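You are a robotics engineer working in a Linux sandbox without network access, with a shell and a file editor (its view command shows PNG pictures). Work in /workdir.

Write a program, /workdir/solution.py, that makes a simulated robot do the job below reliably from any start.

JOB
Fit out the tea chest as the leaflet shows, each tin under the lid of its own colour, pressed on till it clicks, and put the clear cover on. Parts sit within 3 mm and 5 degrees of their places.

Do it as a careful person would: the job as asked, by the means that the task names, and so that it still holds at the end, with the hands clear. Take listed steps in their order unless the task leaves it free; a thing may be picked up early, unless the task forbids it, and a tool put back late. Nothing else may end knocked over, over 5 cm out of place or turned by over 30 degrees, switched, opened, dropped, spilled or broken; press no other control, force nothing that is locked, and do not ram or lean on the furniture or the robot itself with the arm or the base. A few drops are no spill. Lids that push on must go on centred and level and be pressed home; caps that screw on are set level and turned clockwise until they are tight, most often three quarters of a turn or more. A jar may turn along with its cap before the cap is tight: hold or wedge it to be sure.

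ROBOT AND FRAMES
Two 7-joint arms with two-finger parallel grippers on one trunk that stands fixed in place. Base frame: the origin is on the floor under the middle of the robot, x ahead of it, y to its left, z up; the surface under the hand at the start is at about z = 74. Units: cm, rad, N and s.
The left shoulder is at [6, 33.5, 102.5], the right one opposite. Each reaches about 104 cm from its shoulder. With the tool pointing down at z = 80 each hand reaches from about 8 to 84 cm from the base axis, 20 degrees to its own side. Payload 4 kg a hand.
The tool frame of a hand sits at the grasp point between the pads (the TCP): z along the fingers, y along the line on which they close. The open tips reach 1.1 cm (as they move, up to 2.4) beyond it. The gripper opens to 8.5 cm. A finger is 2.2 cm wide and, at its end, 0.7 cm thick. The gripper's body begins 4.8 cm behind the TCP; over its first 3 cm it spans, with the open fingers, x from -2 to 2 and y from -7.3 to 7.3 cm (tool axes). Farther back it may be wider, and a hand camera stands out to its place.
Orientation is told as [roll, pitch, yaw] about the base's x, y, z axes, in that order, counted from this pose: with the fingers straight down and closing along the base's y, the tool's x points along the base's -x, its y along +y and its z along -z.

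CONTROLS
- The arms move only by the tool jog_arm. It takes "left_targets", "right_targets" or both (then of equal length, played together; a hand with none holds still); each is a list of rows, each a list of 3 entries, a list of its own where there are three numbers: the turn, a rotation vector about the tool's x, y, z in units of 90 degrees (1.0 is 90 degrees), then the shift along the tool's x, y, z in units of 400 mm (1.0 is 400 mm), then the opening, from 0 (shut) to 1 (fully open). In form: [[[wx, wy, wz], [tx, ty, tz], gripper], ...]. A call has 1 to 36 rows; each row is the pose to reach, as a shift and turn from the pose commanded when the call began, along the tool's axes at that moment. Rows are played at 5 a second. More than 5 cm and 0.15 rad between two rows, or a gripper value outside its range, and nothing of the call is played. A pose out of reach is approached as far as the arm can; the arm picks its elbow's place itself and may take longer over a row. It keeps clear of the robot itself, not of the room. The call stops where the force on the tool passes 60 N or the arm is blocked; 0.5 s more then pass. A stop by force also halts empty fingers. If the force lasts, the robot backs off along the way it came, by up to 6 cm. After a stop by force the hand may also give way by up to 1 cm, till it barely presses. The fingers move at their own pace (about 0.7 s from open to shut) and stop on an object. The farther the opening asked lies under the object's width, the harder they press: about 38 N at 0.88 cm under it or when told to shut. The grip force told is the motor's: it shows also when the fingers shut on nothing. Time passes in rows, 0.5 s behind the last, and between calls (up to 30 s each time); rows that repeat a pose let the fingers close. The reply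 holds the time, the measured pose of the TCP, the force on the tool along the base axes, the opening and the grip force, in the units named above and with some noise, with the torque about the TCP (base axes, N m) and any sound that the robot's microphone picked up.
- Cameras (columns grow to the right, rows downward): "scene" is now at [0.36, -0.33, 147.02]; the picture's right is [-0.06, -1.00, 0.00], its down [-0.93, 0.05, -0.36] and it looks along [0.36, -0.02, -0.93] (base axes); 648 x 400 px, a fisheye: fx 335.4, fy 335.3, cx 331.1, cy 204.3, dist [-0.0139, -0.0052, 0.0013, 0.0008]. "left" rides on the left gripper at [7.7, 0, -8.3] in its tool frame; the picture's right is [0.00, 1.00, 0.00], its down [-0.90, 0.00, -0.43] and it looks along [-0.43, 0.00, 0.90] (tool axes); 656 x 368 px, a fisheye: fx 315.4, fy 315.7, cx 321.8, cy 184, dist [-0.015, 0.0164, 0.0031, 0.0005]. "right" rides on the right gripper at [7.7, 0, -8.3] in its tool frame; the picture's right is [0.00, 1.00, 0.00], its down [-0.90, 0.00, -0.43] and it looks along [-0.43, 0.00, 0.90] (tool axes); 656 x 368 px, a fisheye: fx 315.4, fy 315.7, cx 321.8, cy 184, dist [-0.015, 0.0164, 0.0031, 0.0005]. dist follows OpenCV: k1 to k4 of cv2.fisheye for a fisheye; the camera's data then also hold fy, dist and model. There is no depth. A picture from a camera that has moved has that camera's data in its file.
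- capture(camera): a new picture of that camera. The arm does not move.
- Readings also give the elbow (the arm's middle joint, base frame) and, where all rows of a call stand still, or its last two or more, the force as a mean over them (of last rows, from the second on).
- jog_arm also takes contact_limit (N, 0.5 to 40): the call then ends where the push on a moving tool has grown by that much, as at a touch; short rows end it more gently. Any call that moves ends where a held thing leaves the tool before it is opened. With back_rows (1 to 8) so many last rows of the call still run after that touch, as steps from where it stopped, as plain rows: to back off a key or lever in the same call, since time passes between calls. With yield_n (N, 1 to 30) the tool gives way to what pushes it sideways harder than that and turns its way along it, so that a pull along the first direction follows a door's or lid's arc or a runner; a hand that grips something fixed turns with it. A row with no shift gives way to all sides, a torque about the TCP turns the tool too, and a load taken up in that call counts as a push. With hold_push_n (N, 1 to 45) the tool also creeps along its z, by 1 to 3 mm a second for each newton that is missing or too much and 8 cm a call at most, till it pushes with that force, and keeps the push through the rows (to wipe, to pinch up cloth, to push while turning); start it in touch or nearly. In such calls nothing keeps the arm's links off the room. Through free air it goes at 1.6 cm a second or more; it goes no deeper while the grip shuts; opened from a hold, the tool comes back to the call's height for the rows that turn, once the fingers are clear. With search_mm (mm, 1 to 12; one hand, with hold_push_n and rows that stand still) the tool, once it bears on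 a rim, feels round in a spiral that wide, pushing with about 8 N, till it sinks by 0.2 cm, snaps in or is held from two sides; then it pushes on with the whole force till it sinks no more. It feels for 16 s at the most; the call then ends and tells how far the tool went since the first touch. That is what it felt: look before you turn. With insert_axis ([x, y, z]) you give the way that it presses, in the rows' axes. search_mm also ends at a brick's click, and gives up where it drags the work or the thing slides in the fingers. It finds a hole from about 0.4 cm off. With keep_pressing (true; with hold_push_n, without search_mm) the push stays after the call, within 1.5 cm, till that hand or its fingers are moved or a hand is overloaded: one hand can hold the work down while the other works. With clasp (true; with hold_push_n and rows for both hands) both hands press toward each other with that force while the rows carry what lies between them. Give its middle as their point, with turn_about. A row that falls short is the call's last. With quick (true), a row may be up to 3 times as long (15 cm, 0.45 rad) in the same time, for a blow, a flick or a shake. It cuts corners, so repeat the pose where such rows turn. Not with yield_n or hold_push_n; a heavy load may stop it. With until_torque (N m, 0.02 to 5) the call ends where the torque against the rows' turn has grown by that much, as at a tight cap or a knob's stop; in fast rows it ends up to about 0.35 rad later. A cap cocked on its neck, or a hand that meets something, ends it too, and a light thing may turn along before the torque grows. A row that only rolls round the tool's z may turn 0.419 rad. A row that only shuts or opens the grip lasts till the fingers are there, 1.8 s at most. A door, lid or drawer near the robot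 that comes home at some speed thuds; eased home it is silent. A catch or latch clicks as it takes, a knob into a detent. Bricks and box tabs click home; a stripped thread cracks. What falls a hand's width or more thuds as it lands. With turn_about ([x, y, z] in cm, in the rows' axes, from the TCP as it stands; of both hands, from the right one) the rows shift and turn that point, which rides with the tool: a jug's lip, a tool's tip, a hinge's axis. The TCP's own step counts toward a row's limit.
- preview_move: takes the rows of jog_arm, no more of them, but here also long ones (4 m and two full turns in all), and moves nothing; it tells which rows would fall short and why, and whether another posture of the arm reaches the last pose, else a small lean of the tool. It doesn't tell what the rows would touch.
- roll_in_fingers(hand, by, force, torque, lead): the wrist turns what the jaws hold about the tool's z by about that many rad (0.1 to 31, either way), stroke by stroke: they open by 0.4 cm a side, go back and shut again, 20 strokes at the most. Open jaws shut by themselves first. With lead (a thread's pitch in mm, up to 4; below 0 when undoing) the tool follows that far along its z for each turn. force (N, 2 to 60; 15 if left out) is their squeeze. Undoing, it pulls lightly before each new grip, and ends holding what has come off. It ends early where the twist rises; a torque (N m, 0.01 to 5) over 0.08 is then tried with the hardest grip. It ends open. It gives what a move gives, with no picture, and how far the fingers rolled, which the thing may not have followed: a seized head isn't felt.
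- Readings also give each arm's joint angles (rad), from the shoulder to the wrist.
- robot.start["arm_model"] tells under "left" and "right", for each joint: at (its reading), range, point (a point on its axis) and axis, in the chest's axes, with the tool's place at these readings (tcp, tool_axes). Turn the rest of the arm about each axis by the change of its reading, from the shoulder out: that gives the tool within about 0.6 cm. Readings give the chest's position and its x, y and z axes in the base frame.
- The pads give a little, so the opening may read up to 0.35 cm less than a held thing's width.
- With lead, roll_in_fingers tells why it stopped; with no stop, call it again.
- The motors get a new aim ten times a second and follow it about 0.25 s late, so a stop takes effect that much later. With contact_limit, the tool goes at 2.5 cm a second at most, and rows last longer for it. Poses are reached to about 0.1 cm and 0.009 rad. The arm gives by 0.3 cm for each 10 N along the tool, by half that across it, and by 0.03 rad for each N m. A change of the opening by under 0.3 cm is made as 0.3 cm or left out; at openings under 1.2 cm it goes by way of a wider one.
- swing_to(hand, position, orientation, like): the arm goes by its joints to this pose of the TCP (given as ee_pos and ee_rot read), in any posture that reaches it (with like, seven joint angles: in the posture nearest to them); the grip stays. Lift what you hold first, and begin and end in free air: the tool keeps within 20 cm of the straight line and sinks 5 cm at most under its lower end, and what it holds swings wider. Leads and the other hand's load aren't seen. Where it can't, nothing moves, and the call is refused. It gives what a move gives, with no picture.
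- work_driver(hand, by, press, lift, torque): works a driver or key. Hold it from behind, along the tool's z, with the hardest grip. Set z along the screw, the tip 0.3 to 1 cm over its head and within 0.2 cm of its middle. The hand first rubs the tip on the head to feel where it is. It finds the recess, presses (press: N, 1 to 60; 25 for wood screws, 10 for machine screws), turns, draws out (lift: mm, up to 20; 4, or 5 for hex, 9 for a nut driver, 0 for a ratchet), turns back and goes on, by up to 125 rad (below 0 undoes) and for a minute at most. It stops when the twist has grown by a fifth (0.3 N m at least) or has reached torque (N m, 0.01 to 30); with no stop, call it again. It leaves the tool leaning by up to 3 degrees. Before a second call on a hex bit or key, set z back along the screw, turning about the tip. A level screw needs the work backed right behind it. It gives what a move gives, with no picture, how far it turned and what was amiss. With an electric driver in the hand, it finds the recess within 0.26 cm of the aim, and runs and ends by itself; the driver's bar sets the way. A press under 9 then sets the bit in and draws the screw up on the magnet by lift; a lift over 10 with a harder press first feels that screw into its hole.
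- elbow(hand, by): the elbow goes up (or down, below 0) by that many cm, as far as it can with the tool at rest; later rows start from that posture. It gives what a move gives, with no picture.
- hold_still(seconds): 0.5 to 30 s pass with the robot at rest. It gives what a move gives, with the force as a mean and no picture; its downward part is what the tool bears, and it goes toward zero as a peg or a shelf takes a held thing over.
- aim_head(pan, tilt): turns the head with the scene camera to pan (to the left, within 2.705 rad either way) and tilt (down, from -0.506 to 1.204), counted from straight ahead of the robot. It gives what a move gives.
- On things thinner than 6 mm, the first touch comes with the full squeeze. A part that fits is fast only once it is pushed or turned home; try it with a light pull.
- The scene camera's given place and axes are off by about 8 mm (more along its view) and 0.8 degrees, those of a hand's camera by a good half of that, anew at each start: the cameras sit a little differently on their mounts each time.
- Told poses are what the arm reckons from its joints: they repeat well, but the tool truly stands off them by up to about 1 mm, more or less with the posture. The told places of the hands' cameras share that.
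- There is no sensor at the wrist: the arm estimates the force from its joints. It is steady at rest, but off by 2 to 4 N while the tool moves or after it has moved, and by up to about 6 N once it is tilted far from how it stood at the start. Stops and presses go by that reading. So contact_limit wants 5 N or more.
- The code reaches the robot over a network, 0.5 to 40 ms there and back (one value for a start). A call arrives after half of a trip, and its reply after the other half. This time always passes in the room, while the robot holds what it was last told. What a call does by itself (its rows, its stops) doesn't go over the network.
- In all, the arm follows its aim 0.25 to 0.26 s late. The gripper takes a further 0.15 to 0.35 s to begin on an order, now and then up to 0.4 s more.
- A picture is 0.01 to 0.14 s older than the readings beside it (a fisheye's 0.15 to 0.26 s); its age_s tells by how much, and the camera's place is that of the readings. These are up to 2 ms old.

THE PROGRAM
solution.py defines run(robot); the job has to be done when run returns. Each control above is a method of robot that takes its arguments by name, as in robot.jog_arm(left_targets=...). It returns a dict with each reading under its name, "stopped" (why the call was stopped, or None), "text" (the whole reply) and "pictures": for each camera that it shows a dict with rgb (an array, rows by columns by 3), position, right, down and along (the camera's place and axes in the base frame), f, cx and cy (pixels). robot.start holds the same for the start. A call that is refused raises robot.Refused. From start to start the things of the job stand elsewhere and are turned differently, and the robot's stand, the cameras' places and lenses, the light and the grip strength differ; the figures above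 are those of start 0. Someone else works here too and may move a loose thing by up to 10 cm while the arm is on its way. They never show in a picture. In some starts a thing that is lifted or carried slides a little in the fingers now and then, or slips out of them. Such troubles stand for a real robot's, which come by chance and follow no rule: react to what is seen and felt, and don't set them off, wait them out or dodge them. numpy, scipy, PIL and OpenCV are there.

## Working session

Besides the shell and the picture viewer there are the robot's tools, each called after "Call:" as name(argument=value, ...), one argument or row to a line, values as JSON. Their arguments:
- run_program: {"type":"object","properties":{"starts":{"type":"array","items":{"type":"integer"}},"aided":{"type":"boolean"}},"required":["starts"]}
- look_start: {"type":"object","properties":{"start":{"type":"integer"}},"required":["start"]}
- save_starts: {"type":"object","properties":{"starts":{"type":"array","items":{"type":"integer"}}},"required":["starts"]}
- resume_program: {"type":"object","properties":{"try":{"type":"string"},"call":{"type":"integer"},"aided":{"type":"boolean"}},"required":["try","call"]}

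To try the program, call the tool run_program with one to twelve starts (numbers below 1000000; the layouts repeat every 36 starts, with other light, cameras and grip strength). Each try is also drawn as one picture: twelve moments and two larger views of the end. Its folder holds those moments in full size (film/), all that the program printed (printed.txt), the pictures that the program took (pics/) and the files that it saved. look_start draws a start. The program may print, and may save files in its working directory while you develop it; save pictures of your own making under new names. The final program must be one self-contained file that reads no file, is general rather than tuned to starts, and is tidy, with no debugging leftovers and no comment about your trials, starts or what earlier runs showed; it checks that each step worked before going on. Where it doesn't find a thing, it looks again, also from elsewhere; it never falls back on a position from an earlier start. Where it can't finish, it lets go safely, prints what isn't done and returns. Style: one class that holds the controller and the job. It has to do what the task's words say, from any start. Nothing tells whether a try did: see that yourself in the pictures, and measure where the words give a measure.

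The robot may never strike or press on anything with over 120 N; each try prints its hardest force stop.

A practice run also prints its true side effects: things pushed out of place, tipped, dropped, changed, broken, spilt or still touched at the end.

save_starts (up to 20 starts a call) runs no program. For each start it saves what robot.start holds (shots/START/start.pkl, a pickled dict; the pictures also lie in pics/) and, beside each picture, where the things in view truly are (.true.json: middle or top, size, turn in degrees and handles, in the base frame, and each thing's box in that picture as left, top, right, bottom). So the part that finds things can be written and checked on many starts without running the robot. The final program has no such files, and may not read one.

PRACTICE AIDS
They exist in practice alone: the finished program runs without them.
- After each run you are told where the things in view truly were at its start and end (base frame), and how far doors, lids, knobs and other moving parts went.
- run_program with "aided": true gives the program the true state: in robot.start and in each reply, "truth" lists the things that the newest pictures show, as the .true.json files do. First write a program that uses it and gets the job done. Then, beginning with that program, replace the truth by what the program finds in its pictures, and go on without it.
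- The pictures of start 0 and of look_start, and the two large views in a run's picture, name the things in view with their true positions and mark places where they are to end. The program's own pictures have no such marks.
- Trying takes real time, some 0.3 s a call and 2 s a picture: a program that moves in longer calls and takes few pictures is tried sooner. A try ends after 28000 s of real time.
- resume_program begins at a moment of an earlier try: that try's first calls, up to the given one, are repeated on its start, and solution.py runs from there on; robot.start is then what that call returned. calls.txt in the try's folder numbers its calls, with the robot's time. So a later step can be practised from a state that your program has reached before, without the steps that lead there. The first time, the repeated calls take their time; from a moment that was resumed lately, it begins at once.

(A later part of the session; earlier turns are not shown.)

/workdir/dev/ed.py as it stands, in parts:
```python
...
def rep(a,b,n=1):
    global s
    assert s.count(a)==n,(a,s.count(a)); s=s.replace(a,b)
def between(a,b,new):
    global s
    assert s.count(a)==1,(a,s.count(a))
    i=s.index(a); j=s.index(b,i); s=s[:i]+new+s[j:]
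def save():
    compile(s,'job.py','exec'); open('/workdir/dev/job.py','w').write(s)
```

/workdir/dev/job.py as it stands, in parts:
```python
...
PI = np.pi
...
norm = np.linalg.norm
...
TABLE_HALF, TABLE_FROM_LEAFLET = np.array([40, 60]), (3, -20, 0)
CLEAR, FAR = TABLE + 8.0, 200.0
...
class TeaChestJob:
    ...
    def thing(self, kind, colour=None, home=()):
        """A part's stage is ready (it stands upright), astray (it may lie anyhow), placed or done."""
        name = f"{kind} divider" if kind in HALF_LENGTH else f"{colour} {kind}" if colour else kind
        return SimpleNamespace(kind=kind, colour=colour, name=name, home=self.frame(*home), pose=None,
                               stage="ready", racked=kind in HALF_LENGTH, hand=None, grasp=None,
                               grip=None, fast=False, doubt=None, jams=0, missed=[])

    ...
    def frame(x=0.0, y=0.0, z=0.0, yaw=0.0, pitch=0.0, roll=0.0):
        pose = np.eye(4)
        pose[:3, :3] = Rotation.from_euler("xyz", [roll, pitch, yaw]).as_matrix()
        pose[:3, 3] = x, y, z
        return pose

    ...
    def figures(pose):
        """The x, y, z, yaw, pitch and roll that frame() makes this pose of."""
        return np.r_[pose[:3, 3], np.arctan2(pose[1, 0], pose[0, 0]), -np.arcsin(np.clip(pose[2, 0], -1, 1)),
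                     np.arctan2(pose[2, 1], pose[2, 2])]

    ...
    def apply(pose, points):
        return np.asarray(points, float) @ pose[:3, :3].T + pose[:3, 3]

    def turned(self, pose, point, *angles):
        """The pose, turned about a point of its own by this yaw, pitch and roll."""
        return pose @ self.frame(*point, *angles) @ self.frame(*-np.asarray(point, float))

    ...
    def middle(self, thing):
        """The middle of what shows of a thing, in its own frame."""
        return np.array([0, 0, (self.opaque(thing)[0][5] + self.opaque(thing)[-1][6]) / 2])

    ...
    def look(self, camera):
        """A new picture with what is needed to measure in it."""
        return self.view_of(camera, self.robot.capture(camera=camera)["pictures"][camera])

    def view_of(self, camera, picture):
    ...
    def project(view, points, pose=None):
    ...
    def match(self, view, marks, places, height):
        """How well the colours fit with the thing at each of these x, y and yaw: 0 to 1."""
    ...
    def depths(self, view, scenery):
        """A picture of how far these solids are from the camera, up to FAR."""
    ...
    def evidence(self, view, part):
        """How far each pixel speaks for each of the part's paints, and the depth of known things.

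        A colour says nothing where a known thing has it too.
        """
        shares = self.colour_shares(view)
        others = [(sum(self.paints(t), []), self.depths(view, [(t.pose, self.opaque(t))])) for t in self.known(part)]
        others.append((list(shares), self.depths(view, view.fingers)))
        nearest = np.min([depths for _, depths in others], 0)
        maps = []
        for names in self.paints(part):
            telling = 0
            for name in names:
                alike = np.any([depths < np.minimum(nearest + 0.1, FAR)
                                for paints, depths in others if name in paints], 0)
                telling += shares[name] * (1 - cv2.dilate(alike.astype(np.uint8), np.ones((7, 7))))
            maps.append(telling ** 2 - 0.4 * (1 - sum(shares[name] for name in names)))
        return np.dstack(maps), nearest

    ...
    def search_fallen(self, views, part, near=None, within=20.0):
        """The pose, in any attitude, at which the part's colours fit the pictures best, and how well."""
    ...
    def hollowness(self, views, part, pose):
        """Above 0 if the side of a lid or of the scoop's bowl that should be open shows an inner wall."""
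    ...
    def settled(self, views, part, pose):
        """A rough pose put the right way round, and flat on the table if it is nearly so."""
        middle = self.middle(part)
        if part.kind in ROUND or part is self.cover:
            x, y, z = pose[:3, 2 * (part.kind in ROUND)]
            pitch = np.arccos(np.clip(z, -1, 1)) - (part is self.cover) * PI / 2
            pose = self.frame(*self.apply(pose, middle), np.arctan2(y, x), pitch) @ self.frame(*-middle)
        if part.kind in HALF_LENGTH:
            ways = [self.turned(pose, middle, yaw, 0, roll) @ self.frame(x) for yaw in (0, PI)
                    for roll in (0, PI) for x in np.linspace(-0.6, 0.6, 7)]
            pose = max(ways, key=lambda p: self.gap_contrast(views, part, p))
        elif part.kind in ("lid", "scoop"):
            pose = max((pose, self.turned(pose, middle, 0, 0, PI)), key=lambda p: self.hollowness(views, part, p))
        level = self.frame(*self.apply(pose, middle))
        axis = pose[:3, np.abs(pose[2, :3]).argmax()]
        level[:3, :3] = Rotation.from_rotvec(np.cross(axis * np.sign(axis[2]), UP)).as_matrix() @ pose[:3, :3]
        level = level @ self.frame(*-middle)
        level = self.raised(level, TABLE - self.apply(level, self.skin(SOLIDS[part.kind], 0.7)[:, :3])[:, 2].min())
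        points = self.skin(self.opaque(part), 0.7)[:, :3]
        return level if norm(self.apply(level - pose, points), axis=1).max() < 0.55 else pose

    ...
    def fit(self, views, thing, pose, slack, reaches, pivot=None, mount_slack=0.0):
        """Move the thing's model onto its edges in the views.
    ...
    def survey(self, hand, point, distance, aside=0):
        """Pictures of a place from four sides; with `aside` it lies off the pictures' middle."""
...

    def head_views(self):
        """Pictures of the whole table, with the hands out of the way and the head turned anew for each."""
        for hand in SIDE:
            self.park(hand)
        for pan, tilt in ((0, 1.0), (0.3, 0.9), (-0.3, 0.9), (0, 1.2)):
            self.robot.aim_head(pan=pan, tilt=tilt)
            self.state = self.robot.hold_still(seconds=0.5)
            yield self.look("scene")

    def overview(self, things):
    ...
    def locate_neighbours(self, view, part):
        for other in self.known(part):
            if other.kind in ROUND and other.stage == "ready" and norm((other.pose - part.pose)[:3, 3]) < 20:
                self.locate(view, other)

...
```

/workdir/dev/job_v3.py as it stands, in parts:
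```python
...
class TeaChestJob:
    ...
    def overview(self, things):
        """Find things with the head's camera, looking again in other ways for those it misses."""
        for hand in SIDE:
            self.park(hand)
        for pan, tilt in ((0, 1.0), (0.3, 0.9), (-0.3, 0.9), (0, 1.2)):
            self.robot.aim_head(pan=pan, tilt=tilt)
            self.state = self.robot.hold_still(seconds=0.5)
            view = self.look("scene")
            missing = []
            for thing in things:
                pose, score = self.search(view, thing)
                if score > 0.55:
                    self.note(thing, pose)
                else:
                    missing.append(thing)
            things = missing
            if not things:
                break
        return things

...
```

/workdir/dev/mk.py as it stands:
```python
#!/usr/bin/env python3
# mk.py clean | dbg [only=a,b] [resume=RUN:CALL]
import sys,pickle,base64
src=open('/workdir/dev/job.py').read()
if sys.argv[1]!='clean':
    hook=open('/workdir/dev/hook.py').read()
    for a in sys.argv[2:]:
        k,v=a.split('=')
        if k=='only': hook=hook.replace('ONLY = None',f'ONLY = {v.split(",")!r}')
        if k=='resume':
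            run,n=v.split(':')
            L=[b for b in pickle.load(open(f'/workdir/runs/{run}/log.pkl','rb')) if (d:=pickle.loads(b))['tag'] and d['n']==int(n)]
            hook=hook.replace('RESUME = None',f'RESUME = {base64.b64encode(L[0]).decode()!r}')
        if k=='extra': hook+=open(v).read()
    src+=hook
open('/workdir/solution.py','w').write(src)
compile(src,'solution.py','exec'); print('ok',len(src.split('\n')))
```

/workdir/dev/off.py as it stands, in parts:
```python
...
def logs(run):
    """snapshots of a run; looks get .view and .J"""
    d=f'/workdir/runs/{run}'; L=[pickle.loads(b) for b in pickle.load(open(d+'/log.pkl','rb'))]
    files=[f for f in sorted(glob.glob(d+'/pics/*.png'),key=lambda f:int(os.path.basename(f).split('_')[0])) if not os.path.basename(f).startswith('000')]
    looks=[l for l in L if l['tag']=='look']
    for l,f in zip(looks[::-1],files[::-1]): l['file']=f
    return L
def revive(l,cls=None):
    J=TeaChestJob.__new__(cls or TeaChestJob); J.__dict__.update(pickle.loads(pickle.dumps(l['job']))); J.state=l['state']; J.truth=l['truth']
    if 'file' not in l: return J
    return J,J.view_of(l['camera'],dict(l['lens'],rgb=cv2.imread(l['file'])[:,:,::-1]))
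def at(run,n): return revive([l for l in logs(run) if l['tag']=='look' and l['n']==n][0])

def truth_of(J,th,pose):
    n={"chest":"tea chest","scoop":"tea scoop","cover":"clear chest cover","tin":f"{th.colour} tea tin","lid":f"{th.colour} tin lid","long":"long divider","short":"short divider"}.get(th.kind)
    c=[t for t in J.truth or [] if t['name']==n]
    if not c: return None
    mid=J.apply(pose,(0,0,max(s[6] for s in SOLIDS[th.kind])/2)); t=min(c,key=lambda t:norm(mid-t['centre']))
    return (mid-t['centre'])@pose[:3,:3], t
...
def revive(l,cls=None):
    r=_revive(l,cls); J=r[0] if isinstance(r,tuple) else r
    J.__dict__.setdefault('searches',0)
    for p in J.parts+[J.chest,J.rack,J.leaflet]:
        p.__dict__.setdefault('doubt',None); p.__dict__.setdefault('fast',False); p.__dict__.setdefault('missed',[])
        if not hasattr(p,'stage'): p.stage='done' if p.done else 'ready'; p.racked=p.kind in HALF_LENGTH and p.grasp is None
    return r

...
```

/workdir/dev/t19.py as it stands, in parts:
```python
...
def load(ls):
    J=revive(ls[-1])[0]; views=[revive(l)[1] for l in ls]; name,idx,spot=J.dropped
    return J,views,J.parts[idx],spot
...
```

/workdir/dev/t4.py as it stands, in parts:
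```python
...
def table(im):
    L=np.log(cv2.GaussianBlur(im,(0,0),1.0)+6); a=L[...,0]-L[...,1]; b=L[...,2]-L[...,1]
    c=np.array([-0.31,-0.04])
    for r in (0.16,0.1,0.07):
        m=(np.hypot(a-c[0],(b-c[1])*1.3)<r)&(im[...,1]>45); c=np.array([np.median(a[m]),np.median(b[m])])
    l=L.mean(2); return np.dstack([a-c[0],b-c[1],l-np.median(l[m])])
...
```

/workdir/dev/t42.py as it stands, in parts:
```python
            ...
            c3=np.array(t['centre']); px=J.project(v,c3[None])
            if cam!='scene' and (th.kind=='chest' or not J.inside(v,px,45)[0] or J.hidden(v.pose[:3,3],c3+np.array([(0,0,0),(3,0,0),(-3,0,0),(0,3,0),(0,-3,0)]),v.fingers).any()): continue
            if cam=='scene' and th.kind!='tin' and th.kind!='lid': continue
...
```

```bash
cd /workdir; grep -A400 "^=== white tin" runs/035_start89/log.txt | grep  "search_fallen\|LOST\|Stopped\|line_up\|heard" | cut -c1-200 | head -14; grep -A400 "^=== white tin" runs/035_start89/log.txt | grep "look left\|look right\|look scene" | head -24 | tr '\n' ' ' | sed 's/  */ /g'; cat dev/show.py
```

```text
  [270] t555 line_up>travel 9  L [53.51 -2.69 88.17] [-0.004, -0.005, 2.436] F[-0.4, -1.6, 0.5] w5.73 g0.0
LOST white tin call 271 at (53.49 -2.65 92.20 | -40.3 0.0 -179.9)
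    search_fallen white tin 0.30 (55.10 18.77 74.07 | 78.8 -0.7 0.6) err[-0.38  0.13  0.07]
    search_fallen white tin 0.68 (41.54 55.66 76.11 | 143.5 -0.9 -43.5) err[-15.    35.6    1.39]
    search_fallen white tin 0.24 (17.71 54.97 77.78 | -20.9 50.6 1.6) err[-35.94  35.58   2.83]
    search_fallen white tin 0.69 (41.76 54.69 76.08 | -17.1 -17.1 40.1) err[-14.79  34.67   1.38]
    search_fallen white tin 0.26 (17.42 54.10 77.81 | 155.6 -52.9 -0.3) err[-36.19  34.63   2.77]
    search_fallen white tin 0.69 (41.57 54.70 76.51 | -160.7 38.0 -22.5) err[-15.    34.67   1.8 ]
    search_fallen white tin 0.28 (26.31 57.24 75.70 | 28.1 19.3 40.2) err[-27.83  37.47   0.97]
    search_fallen white tin 0.69 (40.05 53.31 78.51 | -45.8 9.4 42.2) err[-16.49  33.27   3.81]
    search_fallen white tin 0.30 (24.54 56.18 75.72 | 81.5 -25.7 35.6) err[-29.59  36.45   1.02]
    search_fallen white tin 0.69 (41.08 54.64 77.58 | -127.8 43.5 -1.7) err[-15.46  34.58   2.86]
Stopped the white tin is not to be found
  [384] t794 line_up>travel 23  L [ 54.31 -12.28  87.02] [0.0, -0.004, 2.41] F[-0.6, -1.4, 2.2] w4.88 g36.6
 [265] look left (approach) [274] look right (survey) [276] look right (survey) [278] look right (survey) [280] look right (survey) [284] look scene (head_views) [287] look scene (head_views) [290] look scene (head_views) [293] look scene (head_views) [295] look left (survey) [297] look left (survey) [299] look left (survey) [301] look left (survey) [305] look scene (head_views) [308] look scene (head_views) [311] look scene (head_views) [314] look scene (head_views) [316] look left (survey) [318] look left (survey) [320] look left (survey) [322] look left (survey) [326] look scene (head_views) [329] look scene (head_views) [332] look scene (head_views) # show.py run:call ...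 -> /tmp/a.png (2 columns)
from off import *
ims=[]
for a in sys.argv[1:]:
    run,n=a.split(':'); l=[l for l in logs(run) if l['tag']=='look' and l['n']==int(n)][0]
    im=cv2.imread(l['file']); im=(255*(im/255.)**0.75).astype(np.uint8); im=cv2.copyMakeBorder(im,0,400-im.shape[0],0,656-im.shape[1],0) if im.shape[0]<400 else cv2.copyMakeBorder(im,0,0,0,656-im.shape[1],0)
    cv2.putText(im,a,(5,15),0,0.5,(0,255,255)); ims.append(im)
if len(ims)%2: ims.append(0*ims[0])
cv2.imwrite('/tmp/a.png',np.vstack([np.hstack(ims[i:i+2]) for i in range(0,len(ims),2)]))
```

```bash
cd /workdir/dev; python3 show.py 035_start89:274 035_start89:280 035_start89:284 035_start86:516 035_start86:522 035_start86:533
```

```text
(no output)
```

View /tmp/a.png

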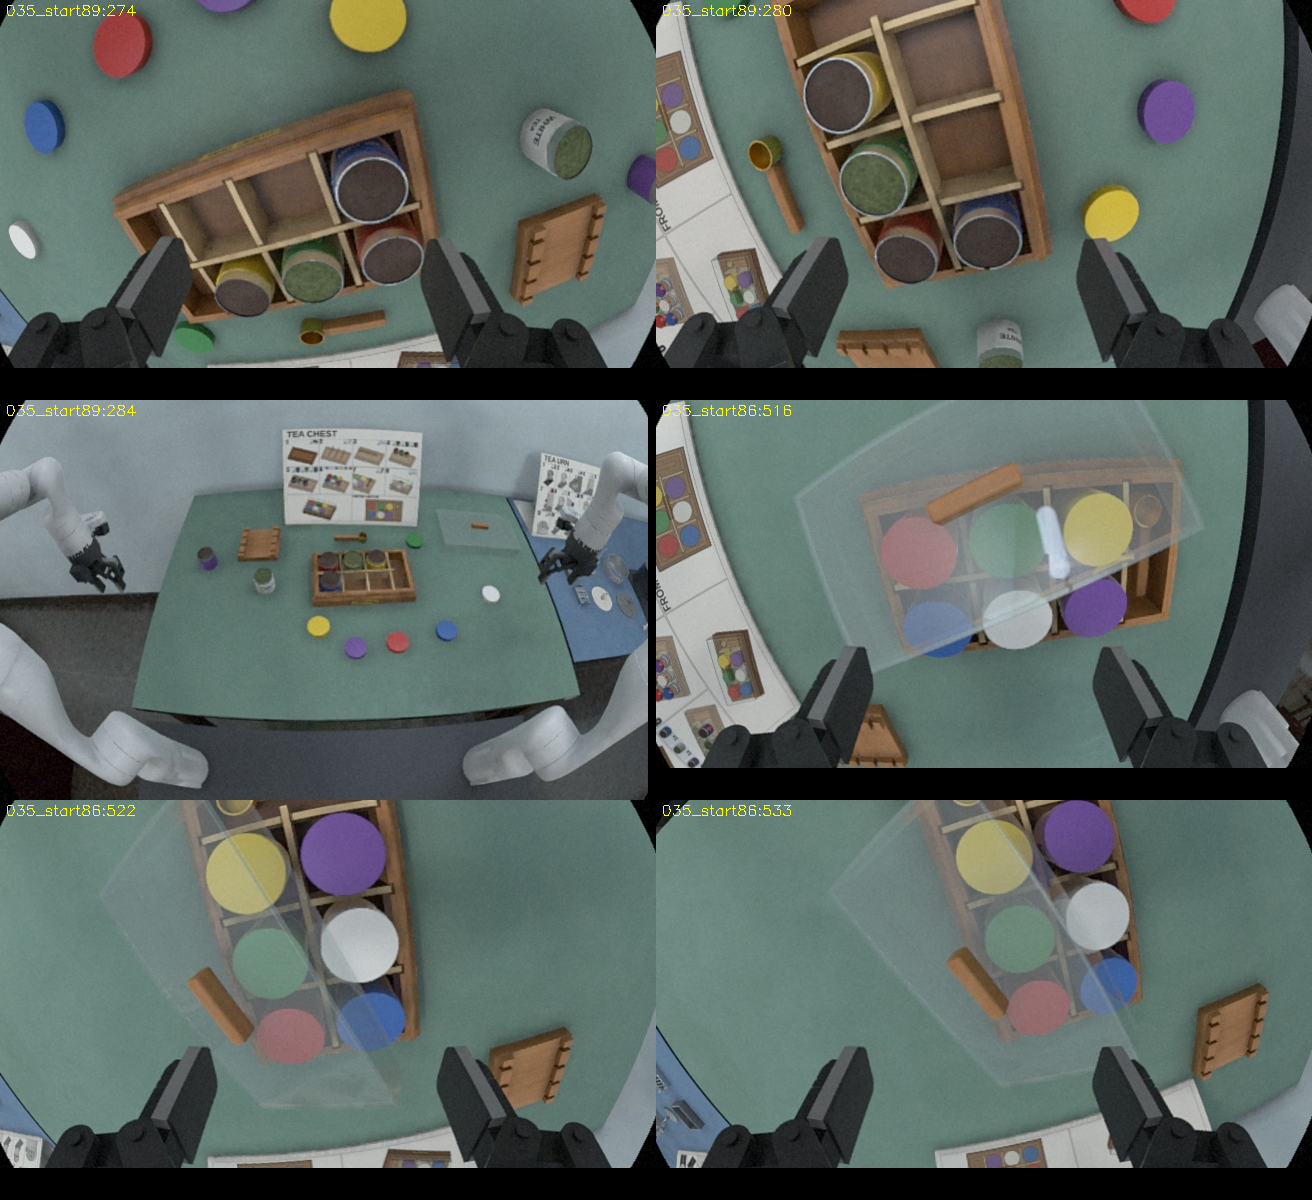

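```bash
cd /workdir/runs; python3 - <<'E'
import re,glob,collections
T=collections.defaultdict(list);F=collections.defaultdict(list)
for f in sorted(glob.glob('0[23]*/log.txt')):
    if f<'023': continue
    prev=''
    for l in open(f):
        m=re.match(r'\s+search_fallen (.*?) (-?[\d.]+) \((\S+) (\S+) (\S+) .*?(?:err\[(.*?)\]|$)',l)
        if m:
            k=m.group(1).split()[-1]+('/head' if 'scene' in prev else '')
            if m.group(6):
                e=[float(x) for x in m.group(6).split()]; d=sum(x*x for x in e)**.5
                (T if d<(5.5 if 'cover' in k else 2) else F)[k].append((float(m.group(2)),f.split('/')[0]))
        if '] look' in l: prev=l
for k in sorted(set(T)|set(F)):
    print(k,'true',len(T[k]),[q for q,_ in sorted(T[k])[:7]],'false',[(q,r.replace('_start',':')) for q,r in sorted(F[k])[-6:]])
E
grep -n "def search_fallen" -B2 -A12 ../dev/hook.py; grep -n "def find_fallen" -A12 ../dev/hook.py
```

```text
cover true 8 [0.19, 0.32, 0.33, 0.36, 0.38, 0.39, 0.39] false [(0.0, '035:86'), (0.18, '035:86'), (0.2, '035:86'), (0.23, '035:86')]
cover/head true 0 [] false [(0.07, '035:86'), (0.09, '035:86'), (0.12, '035:86'), (0.16, '035:86'), (0.21, '035:86')]
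divider true 61 [0.22, 0.23, 0.24, 0.26, 0.26, 0.4, 0.42] false [(0.7, '024:41'), (0.7, '024:41'), (0.7, '024:41'), (0.7, '024:41'), (0.7, '024:41'), (0.71, '024:41')]
divider/head true 0 [] false [(0.44, '025:41'), (0.46, '025:41'), (0.48, '025:41'), (0.51, '025:41'), (0.54, '025:41')]
lid true 30 [0.41, 0.47, 0.68, 0.75, 0.79, 0.81, 0.81] false [(0.0, '030:76')]
lid/head true 0 [] false [(0.86, '030:76')]
scoop true 8 [0.29, 0.34, 0.36, 0.41, 0.42, 0.43, 0.46] false []
scoop/head true 0 [] false [(0.17, '035:84')]
tin true 45 [0.3, 0.32, 0.33, 0.37, 0.4, 0.42, 0.45] false [(0.24, '035:89'), (0.26, '035:89'), (0.28, '035:89'), (0.3, '035:89')]
tin/head true 0 [] false [(0.68, '035:89'), (0.69, '035:89'), (0.69, '035:89'), (0.69, '035:89'), (0.69, '035:89')]
116-        return r
117-
118:    def search_fallen(self, views, part, *a):
119-        r = super().search_fallen(views, part, *a)
120-        print(f"    search_fallen {part.name} {r[1]:.2f} {fig(self, r[0])}{self.versus(part, r[0])}")
121-        return r
122-
123-    def survey(self, hand, point, *a):
124-        self.dropped = (self.current.name, [p is self.current for p in self.parts].index(True), point) if hasattr(self, "current") else None
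125-        if self.dropped is None: del self.dropped
126-        return super().survey(hand, point, *a)
127-
128-    def find_fallen(self, part):
129-        super().find_fallen(part)
130-        print(f"   FOUND {part.name} call {self.robot.n} tilt {np.degrees(np.arccos(np.clip(part.pose[2, 2], -1, 1))):.0f} {fig(self, part.pose)}{self.versus(part, part.pose)}")
128:    def find_fallen(self, part):
129-        super().find_fallen(part)
130-        print(f"   FOUND {part.name} call {self.robot.n} tilt {np.degrees(np.arccos(np.clip(part.pose[2, 2], -1, 1))):.0f} {fig(self, part.pose)}{self.versus(part, part.pose)}")
131-
132-    def plan_fetch(self, part):
133-        self.snapshot("fetch", part=part.name)
134-        p = super().plan_fetch(part)
135-        if p: print(f"   FETCH {p.hand} cost {p.cost:.1f} w{p.grasp.width} o{p.opening:.1f} g{p.grasp.cost:.1f} z{p.pick[:3, 2]}" + (f" pass {p.passing.cost:.1f}" if p.passing else ""))
136-        return p
137-
138-    def plan_shove(self, part):
139-        self.snapshot("shove", part=part.name)
140-        p = super().plan_shove(part)
```

```bash
cd /workdir; cat dev/t20.py; python3 - <<'E'
import sys; sys.path.insert(0,'/workdir/dev')
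from off import *
J,v=at('035_start89',284); print('false spot at pixel',J.project(v,np.array([[41.5,55.0,78]])),'table',J.table)
ys=[]
for r in sorted(glob.glob('/workdir/runs/03[45]_*'))+sorted(glob.glob('/workdir/runs/025_*')):
    L=[pickle.loads(b) for b in pickle.load(open(r+'/log.pkl','rb'))[:14]]; J=revive([d for d in L if d['tag']=='install'][0]); ys.append((np.degrees(J.figures(J.leaflet.pose)[3])+90,*J.table[:2]))
print(np.round(ys,1).T)
E
```

```text
# accuracy of search_fallen, two seeds, in parallel
from t19 import *
from multiprocessing import Pool
def one(c):
    run,ls=c; J,views,part,spot=load(ls); out=f"{run} {ls[-1]['n']} {part.name}"
    for k in range(2):
        t=time.time(); pose,q=J.search_fallen(views,part,spot); t=time.time()-t
        if q>0.15: pose=J.settled(views,part,pose)
        r=truth_of(J,part,pose)
        out+=f" | q {q:.2f} tilt {np.degrees(np.arccos(np.clip(pose[2,2],-1,1))):.0f}"+(f"/{r[1]['tilt']} {pose[:3,:3]@r[0]}" if r and q>0.15 else '')+f' {t:.0f}s'
    return out
if __name__=='__main__':
    cv2.setNumThreads(1)
    with Pool(2) as p:
        for o in p.imap(one,list(cases(sys.argv[1:]))): print(o)
false spot at pixel [[131.34 221.81]] table [59.21 -9.92 74.  ]Traceback (most recent call last):
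  File "<stdin>", line 6, in <module>
IndexError: list index out of range
```

```bash
cd /workdir; cat dev/t19.py | head -24; python3 - <<'E'
import sys; sys.path.insert(0,'/workdir/dev')
from off import *
ys=[]
for r in sorted(glob.glob('/workdir/runs/03[45]_*'))+sorted(glob.glob('/workdir/runs/025_*')):
    L=[pickle.loads(b) for b in pickle.load(open(r+'/log.pkl','rb'))[:24]]; J=revive([d for d in L if d['tag']=='install'][0]); ys.append((np.degrees(J.figures(J.leaflet.pose)[3])+90,*J.table[:2]))
print(np.round(ys,1).T)
E
```

```text
# offline test of search_fallen on the drop runs
from off import *
def cases(runs):
    for run in runs:
        L=[l for l in logs(run) if l['tag']=='look' and l['who']=='survey' and 'dropped' in l['job']]
        for i in range(0,len(L),4): yield run,L[i:i+4]
def load(ls):
    J=revive(ls[-1])[0]; views=[revive(l)[1] for l in ls]; name,idx,spot=J.dropped
    return J,views,J.parts[idx],spot
def overlay(J,v,part,pose,tag):
    im=draw(J,v,None,None,s=1); sol=SOLIDS[part.kind][:1] if part.kind=='cover' else SOLIDS[part.kind]
    P=[]
    for x,y,a,b,r,lo,hi in sol:
        if r: P+=[(x+r*np.cos(t),y+r*np.sin(t),z) for t in np.arange(30)*PI/15 for z in (lo,hi)]
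        else: P+=[(x+s*a,y+j*b,z) for s in np.linspace(-1,1,21) for j in (-1,1) for z in (lo,hi)]
    P=np.array(P); U=J.project(v,J.apply(pose,P)); c=U.mean(0); k=1.6 if part.kind in HALF_LENGTH else 2.4
    if part.kind=='long': k=1.1
    M=np.array([[k,0,160-k*c[0]],[0,k,130-k*c[1]]]); im=cv2.warpAffine(im,M,(320,260),flags=cv2.INTER_CUBIC)
    for u,p in zip(U,P): cv2.circle(im,tuple(int(x*16) for x in M@[*u,1]),14,(0,0,255) if p[2]>0.1 else (255,255,0),-1,cv2.LINE_AA,4)
    cv2.putText(im,tag,(3,12),0,0.45,(0,255,255)); return im
if __name__=='__main__':
    ims=[]
    for run,ls in cases(sys.argv[1:]):
        J,views,part,spot=load(ls); t=time.time()
[[ 0.6  1.4  0.  -0.6  1.3 -0.6 -2.6  0.  -1.6 -2.6  0.  -0.6  0.   0.  -0.6 -0.6 -3.4 -1.3  0.3 -4.  -2.3 -0.3 -0.6  0.  -1.6  1.3 -0.6  0. ]
 [60.  59.4 58.4 59.9 58.5 59.1 64.5 58.7 58.7 59.2 63.8 63.9 59.6 58.6 59.3 58.4 58.8 59.2 60.  58.8 59.2 59.6 58.8 59.5 58.6 58.4 59.4 58.6]
 [ 2.7  0.2 -8.6  4.3  5.7  4.4 -1.6  1.9  9.   2.2  2.1 -2.3 -4.6 -0.7  1.5 -8.1  6.5 -9.9  3.1  6.8 -8.5  1.3 12.5  5.7 14.2  6.3  3.5  2.5]]
```

```bash
cd /workdir; cp dev/job.py dev/job_v11.py; cat > /tmp/e.py <<'E'
import sys; sys.path.insert(0,'/workdir/dev'); import ed; from ed import *
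rep('''        A colour says nothing where a known thing has it too.
''','''        A colour says nothing where a known thing has it too, nor beyond the table's edge.
''')
rep('''        others.append((list(shares), self.depths(view, view.fingers)))
''','''        top = self.depths(view, [(self.frame(*self.table), [(0, 0, *TABLE_HALF - 1.5, 0, -1, 0)])])
        others.append((list(shares), np.minimum(self.depths(view, view.fingers), FAR - (top == FAR))))
''')
save()
E
python3 /tmp/e.py; cat > dev/t46.py <<'E'
from t19 import *
L=[l for l in logs('035_start86') if l['tag']=='look' and l['who']=='survey' and 514<l['n']<534]
for ls in (L[:4],L[4:8]):
    J,views,part,spot=load(ls); pose,q=J.search_fallen(views,part,spot); pose=J.settled(views,part,pose); m=J.middle(part)
    print(round(q,2),J.apply(pose,m),np.degrees(J.figures(pose)[3:]))
    for roll in (-0.6,-0.4,-0.2,0,0.2,0.4,0.6):
        t=time.time(); p,s,_=J.fit(views,part,J.turned(pose,m,0,0,roll),(0.3,0.3,0.3,0.05,0.05,0.15),(8,6,4,3,2),J.frame(*m))
        print('  ',roll,round(s,2),J.apply(p,m),np.degrees(J.figures(p)[3:]),truth_of(J,part,p)[0],round(time.time()-t,2))
E
cd dev; python3 t46.py
```

```text
0.43 [48.98 -9.08 81.65] [19.1 -2.1  0. ]
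   -0.6 0.3 [49.   -9.   81.58] [ 18.04  -1.07 -50.75] [ 0.04 -1.9  -1.92] 0.05
   -0.4 0.3 [48.98 -8.97 81.84] [18.05 -0.66 -5.48] [ 0.02 -1.09 -0.41] 0.05
   -0.2 0.3 [48.98 -8.97 81.84] [18.05 -0.6  -4.89] [ 0.02 -1.07 -0.4 ] 0.05
   0 0.53 [49.03 -9.09 81.71] [18.27 -0.22  7.43] [ 0.   -0.8  -0.32] 0.05
   0.2 0.97 [48.98 -8.95 81.88] [18.34 -0.2  21.44] [ 0.01 -0.11 -0.09] 0.05
   0.4 0.97 [48.98 -8.94 81.87] [18.34 -0.22 21.97] [ 0.01 -0.09 -0.09] 0.05
   0.6 0.97 [48.98 -8.94 81.87] [18.32 -0.2  22.48] [ 0.01 -0.07 -0.09] 0.05
0.19 [48.98 -8.99 81.68] [-161.56    3.61    0.  ]
   -0.6 0.87 [49.01 -8.96 81.84] [-161.81    0.15  -24.56] [-0.07 -0.07 -0.14] 0.05
   -0.4 0.97 [49.01 -8.97 81.81] [-161.85    0.04  -22.17] [-0.06  0.05 -0.17] 0.05
   -0.2 0.6 [49.01 -8.97 81.81] [-161.94    0.01  -20.14] [-0.06  0.12 -0.17] 0.05
   0 0.6 [49.01 -8.97 81.81] [-161.89    0.14  -19.49] [-0.06  0.14 -0.18] 0.05
   0.2 0.6 [49.01 -8.97 81.81] [-161.85    0.22  -18.93] [-0.06  0.16 -0.18] 0.05
   0.4 0.37 [49.08 -8.91 81.91] [-161.35    2.52   62.29] [-0.22  2.14 -2.02] 0.05
   0.6 0.0 [49.03 -8.96 81.8 ] [-161.11    2.48   67.26] [-0.15  2.07 -2.28] 0.05
```

```bash
cd /workdir; cat > /tmp/e.py <<'E'
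import sys; sys.path.insert(0,'/workdir/dev'); import ed; from ed import *
rep('''        elif part.kind in ("lid", "scoop"):
            pose = max((pose, self.turned(pose, middle, 0, 0, PI)), key=lambda p: self.hollowness(views, part, p))
''','''        elif part.kind in ("lid", "scoop"):
            pose = max((pose, self.turned(pose, middle, 0, 0, PI)), key=lambda p: self.hollowness(views, part, p))
        elif part is self.cover:
            fits = [self.fit(views, part, self.turned(pose, middle, 0, 0, roll), (0.3, 0.3, 0.3, 0.05, 0.05, 0.15),
                             (8, 6, 4, 3, 2), self.frame(*middle))[:2] for roll in (0, -0.2, 0.2, -0.4, 0.4)]
            pose = max([(pose, 0.6), *fits], key=lambda fit: fit[1])[0]
''')
rep('''    def head_views(self):
        """Pictures of the whole table, with the hands out of the way and the head turned anew for each."""
''','''    def head_views(self, masks=()):
        """Pictures of the whole table, with the hands out of the way and the head turned anew for each."""
''')
rep('''            yield self.look("scene")
''','''            view = self.look("scene")
            view.covers += masks
            yield view
''')
s=ed.src if hasattr(ed,'src') else None
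save()
E
cat dev/ed.py; grep -n "\.fingers\|fingers=" dev/job.py
```

```text
s=open('/workdir/dev/job.py').read()
def rep(a,b,n=1):
    global s
    assert s.count(a)==n,(a,s.count(a)); s=s.replace(a,b)
def between(a,b,new):
    global s
    assert s.count(a)==1,(a,s.count(a))
    i=s.index(a); j=s.index(b,i); s=s[:i]+new+s[j:]
def save():
    compile(s,'job.py','exec'); open('/workdir/dev/job.py','w').write(s)
272:                               shares=None, fingers=[])
279:            view.fingers = [(view.tool, self.hand_solids(self.state[camera + "_width"]))]
285:        view.fingers += [(view.tool @ part.grip, self.opaque(part))] if part else []
321:            bare &= ~self.hidden(view.pose[:3, 3], spots, view.fingers + self.scenery(None))
398:            seen &= ~self.hidden(view.pose[:3, 3], world.reshape(-1, 3), view.fingers).reshape(seen.shape)
493:        others.append((list(shares), np.minimum(self.depths(view, view.fingers), FAR - (top == FAR))))
563:            hidden = self.hidden(view.pose[:3, 3], points.reshape(-1, 3) + 0.2 * UP, others + view.fingers)
731:            seen &= ~self.hidden(eye, points, others + view.fingers + [(pose, self.opaque(thing))])
732:            seen &= ~self.hidden(eye, beside, others + view.fingers)
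```

```bash
cd /workdir; sed -i 's/view.covers/view.blinds/; s/^s=ed.src.*//; s/^save()//' /tmp/e.py; cat >> /tmp/e.py <<'E'
ed.s=ed.s.replace('view.fingers','view.blinds').replace('shares=None, fingers=[])','shares=None, blinds=[])')
rep('''    def view_of(self, camera, picture):
''','''    def view_of(self, camera, picture):
        """A picture with its camera's pose, and with the solids (blinds) behind which it shows nothing."""
''')
rep('head_views(self, masks=())','head_views(self, blinds=())'); rep('view.blinds += masks','view.blinds += blinds')
between('''        near = self.apply(part.pose, self.middle(part))
        for attempt in range(5):''','''    # ---------------------------------------------------------------- planning a grasp''','''        middle, visited = self.middle(part), []
        best, most = None, FAINT
        for attempt in range(5):
            near = self.apply(part.pose, middle)
            visited.append((self.frame(*near), [(0, 0, 0, 0, 6, -6, 4)]))
            views = self.survey("left" if near[1] > 0 else "right", near, 24)
            self.locate_neighbours(views[attempt % 4], part)
            part.pose, quality = self.search_fallen(views, part, near)
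            if quality > most and norm(self.apply(part.pose, middle) - near) < 9:
                best, most = self.settled(views, part, part.pose), quality
            if quality < PLAIN:
                elsewhere = self.search_fallen(list(self.head_views(visited)), part)
                part.pose, quality = max((part.pose, quality), elsewhere, key=lambda lead: lead[1])
            if best is not None and quality <= most:
                break
        if best is None:
            raise RuntimeError(f"the {part.name} is not to be found")
        part.pose = best

''')
rep('''SEEN = 0.42
''','''SEEN = 0.42
# The share of a fallen part that the pictures must show for it to be plainly there, or to be worth a try.
PLAIN, FAINT = 0.3, 0.12
''')
save()
E
python3 /tmp/e.py; sed -i 's/v\.fingers/v.blinds/' dev/t42.py; cat > dev/t47.py <<'E'
# positives and negatives of search_fallen on logged surveys / head views
from t19 import *
from multiprocessing import Pool
def groups(run):
    L=[l for l in logs(run) if l['tag']=='look' and l['n']>30]
    i=0
    while i+4<=len(L):
        g=L[i:i+4]
        if all(l['who']==g[0]['who'] for l in g) and g[0]['who'] in('survey','head_views') and 'dropped' in g[-1]['job'] and g[-1]['n']-g[0]['n']<14:
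            yield run,g; i+=4
        else: i+=1
def one(c):
    run,ls=c; J,views,part,spot=load(ls); head=ls[0]['camera']=='scene'
    if part.stage!='astray': return None
    pose,q=J.search_fallen(views,part,None if head else spot); r=truth_of(J,part,pose)
    d=norm(J.apply(pose,J.middle(part))[:2]-r[1]['centre'][:2]) if r else -1
    q2=-1
    if q>0.15 and d<3.5:
        part.pose=J.settled(views,part,pose); twin=J.thing(part.kind,part.colour); q2=J.search_fallen(views,twin,None if head else spot)[1]
    return (part.kind+'/head'*head,run,ls[-1]['n'],round(q,2),round(d,1),round(q2,2))
if __name__=='__main__':
    cv2.setNumThreads(1); R=[]
    with Pool(2) as p:
        for run in sys.argv[1:]:
            R+=[o for o in p.imap(one,list(groups(run))) if o]; pickle.dump(R,open('/tmp/t47.pkl','wb'))
    for k in sorted({r[0] for r in R}):
        rs=[r for r in R if r[0]==k]
        print(k,len(rs),'true',sorted(r[3] for r in rs if r[4]<3.5)[:6],'false',[(r[1][-2:],r[2],r[3]) for r in rs if r[4]>=3.5],'twin',sorted(r[5] for r in rs)[-6:])
E
cd dev; timeout 570 python3 t47.py 035_start86 035_start89 035_start84 035_start81 2>&1 | sed 's/np.float64//g'
```

```text
(no output)
```

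```bash
cd /workdir/dev; pkill -f t47.py; ls -la /tmp/t47.pkl; timeout 100 python3 - <<'E'
from t47 import *
t=time.time(); G=list(groups('035_start89')); print(len(G),time.time()-t)
t=time.time(); print(one(G[0]),time.time()-t)
E
```

```text
-rw-r--r-- 1 agent agent 3426 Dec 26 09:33 /tmp/t47.pkl
21 0.05485725402832031
('short', '035_start89', 67, np.float64(0.92), np.float64(0.0), np.float64(0.14)) 14.383734464645386
```

```bash
cd /workdir/dev; python3 - <<'E' | sed 's/np.float64//g'
import pickle
R=pickle.load(open('/tmp/t47.pkl','rb'))
for k in sorted({r[0] for r in R}):
    rs=[r for r in R if r[0]==k]
    print(k,len(rs),'true',sorted(r[3] for r in rs if r[4]<3.5)[:6],'false',[(r[1][-2:],r[2],r[3]) for r in rs if r[4]>=3.5],'twin',sorted(r[5] for r in rs)[-6:])
E
```

```text
cover 6 true [(0.19), (0.43)] false [('86', 554, (-0.0)), ('86', 575, (0.0)), ('86', 596, (0.0)), ('86', 618, (0.03))] twin [-1, -1, -1, -1, (-0.01), (-0.01)]
cover/head 5 true [] false [('86', 546, (0.0)), ('86', 567, (0.0)), ('86', 588, (0.0)), ('86', 609, (0.0)), ('86', 631, (0.0))] twin [-1, -1, -1, -1, -1]
lid 11 true [(0.68), (0.75), (0.79), (0.89), (0.9), (0.91)] false [] twin [(0.0), (0.0), (0.0), (0.0), (0.0), (0.0)]
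long 1 true [(0.58)] false [] twin [(-0.01)]
scoop 1 true [(0.46)] false [] twin [(-0.01)]
short 5 true [(0.63), (0.69), (0.75), (0.77), (0.92)] false [] twin [(0.0), (0.0), (0.11), (0.13), (0.14)]
tin 8 true [(0.3), (0.56), (0.61), (0.63)] false [('89', 301, (0.0)), ('89', 322, (0.0)), ('89', 343, (0.0)), ('89', 364, (0.0))] twin [-1, -1, (0.0), (0.0), (0.0), (0.0)]
tin/head 5 true [(0.49), (0.49), (0.49), (0.49), (0.5)] false [] twin [(-0.01), (-0.0), (-0.0), (-0.0), (0.04)]
```

```bash
cd /workdir; sed -i 's/^PLAIN, FAINT = 0.3, 0.12/PLAIN, FAINT = 0.3, 0.15/' dev/job.py; grep -n "resumed" dev/hook.py; python3 dev/mk.py dbg resume=035_start86:516
```

```text
54:            self.resumed = True; self.table = self.apply(self.leaflet.pose, TABLE_FROM_LEAFLET)
60:        job = {k: v for k, v in self.__dict__.items() if k not in ("robot", "state", "log", "resumed")}
ok 1967
```

Call:
resume_program(
  try="035_start86",
  call=516,
  aided=true,
)

```text
start 86: the program ran to its end; ended at 1168 s after 50 calls; force stops 0; side effects: none; picture: runs/036_start86/film.png
truly, at the start (base frame, cm): tea chest middle [44.7, -1.8, 76.1], turned -180.0 degrees; short divider middle [66.0, 22.0, 77.5], turned -90.0 degrees; short divider middle [69.0, 22.0, 77.5], turned -90.0 degrees; short divider middle [72.0, 22.0, 77.5], turned -90.0 degrees; long divider middle [75.0, 22.0, 77.5], turned -90.0 degrees; red tea tin middle [29.3, 17.9, 76.6], turned 60.0 degrees; green tea tin middle [65.6, 2.6, 76.6], turned -105.0 degrees; yellow tea tin middle [84.1, 23.9, 76.6], turned -13.0 degrees; blue tea tin middle [59.1, 39.2, 76.6], turned 20.0 degrees; white tea tin middle [51.7, 13.8, 76.6], turned 12.0 degrees; purple tea tin middle [67.4, 37.7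, 76.6], turned 95.0 degrees; tea scoop middle [68.7, -10.3, 75.1], turned -153.0 degrees; clear chest cover middle [70.9, -44.1, 77.0], turned -91.0 degrees; red tin lid middle [46.4, -48.0, 74.6], turned 54.0 degrees; green tin lid middle [57.0, -52.2, 74.6], turned -83.0 degrees; yellow tin lid middle [50.9, -26.1, 74.6], turned -34.0 degrees
truly, at the end (base frame, cm): tea chest middle [44.7, -1.8, 76.1], turned -180.0 degrees; short divider middle [50.3, -1.8, 76.4], turned -90.0 degrees; short divider middle [43.8, -1.8, 76.4], turned -90.0 degrees; short divider middle [37.3, -1.8, 76.4], turned -90.0 degrees; long divider middle [46.6, -1.8, 76.4], turned -180.0 degrees; red tea tin middle [53.6, -5.0, 77.3], turned 55.0 degrees; green tea tin middle [47.2, -5.0, 77.3], turned -126.0 degrees; yellow tea tin middle [40.5, -5.1, 77.3], turned -50.0 degrees; blue tea tin middle [53.6, 1.5, 77.3], turned -24.0 degrees; white tea tin middle [47.1, 1.5, 77.3], turned 0.0 degrees; purple tea tin middle [40.6, 1.5, 77.3], turned 42.0 degrees; tea scoop middle [34.5, -1.7, 75.8], turned -180.0 degrees; clear chest cover middle [44.6, -1.8, 79.8], turned 180.0 degrees; red tin lid middle [53.6, -5.0, 79.6], turned 40.0 degrees; green tin lid middle [47.2, -5.0, 79.6], turned -36.0 degrees; yellow tin lid middle [40.5, -5.1, 79.6], turned -3.0 degrees
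The tea chest is fitted out.
calls 566 cpu 29 robot time 1167.9
```

```bash
cd /workdir; grep -v "survey\|^    fit\|look " runs/036_start86/log.txt | cut -c1-170 | head -24; dev/sum.sh 035_start8[1-5] 035_start88 | grep -v "LOST\|FOUND\|FETCH" | cut -c1-330
```

```text
=== inspect (call 516)
    offset red lid 0.10,+0.02 (-8.93 3.32 4.85 | -45.0 -0.0 0.0)
    offset green lid 0.12,+0.04 (-2.46 3.29 4.85 | 45.0 -0.0 0.0)
    offset yellow lid 0.08,+0.00 (4.19 3.32 4.85 | 45.0 -0.0 0.0)
    offset blue lid 0.03,+0.02 (-8.88 -3.24 4.85 | 45.0 -0.0 0.0)
    offset white lid 0.08,+0.02 (-2.42 -3.28 4.85 | 45.0 -0.0 0.0)
    offset purple lid 0.08,+0.00 (4.08 -3.28 4.85 | 45.0 -0.0 0.0)
    offset scoop 0.02,-0.03 (10.15 -0.01 0.75 | 89.7 -0.0 0.0)
=== cover (call 524)
    search_fallen cover 0.43 (48.78 -9.68 86.81 | 18.6 -4.1 -174.6) err[ 0.19 -1.24  3.93] 0.6deg truetilt 24
   FOUND cover call 532 tilt 23 (48.37 -7.03 77.04 | 18.3 -0.3 22.6) err[ 0.02 -0.03 -0.09] 0.3deg truetilt 24
   FETCH right cost 1.7 w1.4 o3.8 g1.0 z[-0.12  0.37 -0.92]
  [533] t1098 grab>travel 20  R [ 49.75 -11.39  88.01] [-0.396, -0.002, -2.824] F[0.0, 1.2, -1.9] w3.81 g0.0
  [534] t1100 grab>move 10 {'contact_limit': 10} R [49.13 -9.49 83.46] [-0.393, 0.005, -2.824] F[-0.6, -0.6, -1.3] w3.81 g0.0
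  [535] t1102 grab>set_opening 2  R [49.24 -9.51 83.44] [-0.394, 0.005, -2.824] F[-0.6, -1.3, -1.5] w1.4 g31.9
  [536] t1103 pick>move 3  R [49.13 -9.58 85.43] [-0.396, 0.007, -2.824] F[0.7, -1.0, -7.2] w1.4 g31.7
  [537] t1108 put_down>travel 15  R [ 45.58 -31.04  85.39] [-0.002, 0.004, -2.876] F[0.1, 0.5, -3.9] w1.4 g31.0
  [538] t1112 put_down>move 14 {'contact_limit': 12} R [ 45.47 -31.07  80.82] [0.003, 0.004, -2.876] F[-1.3, -0.8, -3.2] w1.4 g31.7  !! stopped in row 14 (right hand): to
  [539] t1113 release>set_opening 2  R [ 45.5  -31.07  80.83] [0.0, -0.003, -2.876] F[-0.4, -0.4, -1.4] w2.35 g0.1
  [540] t1114 release>move 3  R [ 45.51 -31.04  84.29] [0.0, -0.003, -2.876] F[1.2, 2.6, -1.4] w2.35 g0.1
  [541] t1117 park>travel 11  R [ 40.88 -50.96  96.98] [0.003, 0.002, 3.138] F[0.4, 0.4, -1.3] w2.35 g0.1
    search_fallen cover 0.36 (45.43 -31.41 73.58 | 15.5 1.1 -2.7) err[ 0.05 -0.16 -0.42] 0.5deg
   FOUND cover call 549 tilt 0 (45.46 -31.10 74.00 | 15.2 0.0 -0.0) err[0.06 0.   0.  ] 0.2deg
    plan cover right cost 0.9 pick (45.46 -31.10 81.15 | -164.8 -0.0 0.0)
#### 035_start8[1-5]
#### 035_start88
  short@42 L24 PD1 None/None/None/None/None/.09; white tin@221 L10 .14; purple tin@257 L6 .18/.02; red lid@285 L6 .20/.03; white lid@379 L6 .19/.07; purple lid@412 L10 .09; inspect@469 L4 .08/.12/.15/.04/.06/.09/.11Traceback (most recent call last):
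  File "<stdin>", line 2, in <module>
FileNotFoundError: [Errno 2] No such file or directory: '/workdir/runs/035_start8[1-5]/log.txt'
```

```bash
cd /workdir; for i in 81 82 83 84 85; do dev/sum.sh 035_start$i | grep -v "LOST\|FOUND\|FETCH" | cut -c1-420; done; dev/sum.sh 035_start88 | head -8 | cut -c1-150;  grep -B3 -A3 "SHOVE\|MISSED" runs/035_start84/log.txt | grep "FOUND\|SHOVE\|MISSED\|FETCH" | cut -c1-160 | head
```

```text
#### 035_start81
  short@42 L15 PD1 None/.05; green tin@152 L16 PD1 .20/.10; yellow tin@222 L9 .10; white tin@271 L14 PD1 .11; yellow lid@383 L13 .13; blue lid@427 L6 .20/.08; white lid@459 L6 .18/.06; scoop@511 L7 PD1 .05; inspect@543 L4 .14/.11/.13/.06/.07/.04/.04; cover@551 L13 PD1 .05
#### 035_start82
  green tin@110 L17 PD1 .03; purple tin@222 L6 .18/.07; red lid@250 L6 .18/.08; yellow lid@303 L9 .11; white lid@359 L13 .08; inspect@440 L4 .09/.07/.10/.05/.09/.08/.04; cover@448 L6 PD1 .03
#### 035_start83
  short@59 L27 PD1 None/None/None/None/None/.09; red tin@164 L13 .05; green tin@204 L11 .18/.03; white tin@280 L10 .11; green lid@354 L13 .04; yellow lid@398 L9 .12; blue lid@434 L13 .14; purple lid@498 L13 .12; inspect@559 L4 .11/.03/.10/.12/.08/.10/.07; cover@567 L9 .07
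#### 035_start84
   MISSED long divider call 104
   MISSED long divider call 110
   SHOVE left cost 0.6 from [60.27 23.46 76.76] z[ 0.  0. -1.] by [ 4.76 -2.75]
   MISSED yellow tin call 276
   MISSED red lid call 384
  long@75 L23 .11; green tin@162 L13 PD1 .04; yellow tin@220 L19 PD1 .07; blue tin@294 L6 .19/.05; white tin@323 L5 .14; red lid@357 L15 PD1 .19/.04; blue lid@470 L9 .09; white lid@506 L6 .18/.04; scoop@560 L35 PD1 None/None/None/None/None/.07; inspect@663 L4 .06/.09/.13/.11/.03/.09/.05
#### 035_start85
  red tin@92 L6 .09; green tin@112 L13 PD1 .07; white tin@195 L6 .17/.03; purple tin@223 L9 .16; blue lid@316 L15 PD1 .17/.11; purple lid@403 L6 .31/.07; inspect@453 L4 .12/.09/.05/.08/.14/.06/.09
#### 035_start88
   LOST short divider call 50 at (58.93 0.98 90.29 | -1.7 0.3 -179.7)
   FOUND short divider call 78 tilt 82 (60.69 5.31 76.64 | -159.7 15.7 -82.1) err[-0.08 -0.09 -0.24] -0.7deg truetilt 83
   FETCH left cost 11.4 w3.4 o4.6 g2.7 z[ 0.3  -0.04 -0.95] pass 0.7
   FOUND short divider call 104 tilt 0 (30.81 -1.37 74.00 | 60.0 0.0 0.0) err[0.01 0.03 0.  ] 0.0deg
   LOST white tin call 229 at (54.44 11.06 92.45 | -42.1 0.2 179.8)
   FOUND white tin call 237 tilt 0 (49.55 17.74 74.00 | 140.0 0.0 -0.0) err[-0.05  0.04  0.  ]
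   LOST purple lid call 421 at (43.76 6.94 88.54 | -42.4 -0.1 179.9)
   MISSED long divider call 104
   MISSED long divider call 110
   FOUND long divider call 118 tilt 0 (64.24 16.65 74.00 | -82.2 -0.0 -0.0) err[-0.06 -0.15  0.  ] -0.2deg
   SHOVE left cost 0.6 from [60.27 23.46 76.76] z[ 0.  0. -1.] by [ 4.76 -2.75]
   MISSED yellow tin call 276
   MISSED red lid call 384
```

```bash
cd /workdir; python3 dev/mk.py dbg extra=/workdir/dev/x5.py
```

```text
ok 2001
```

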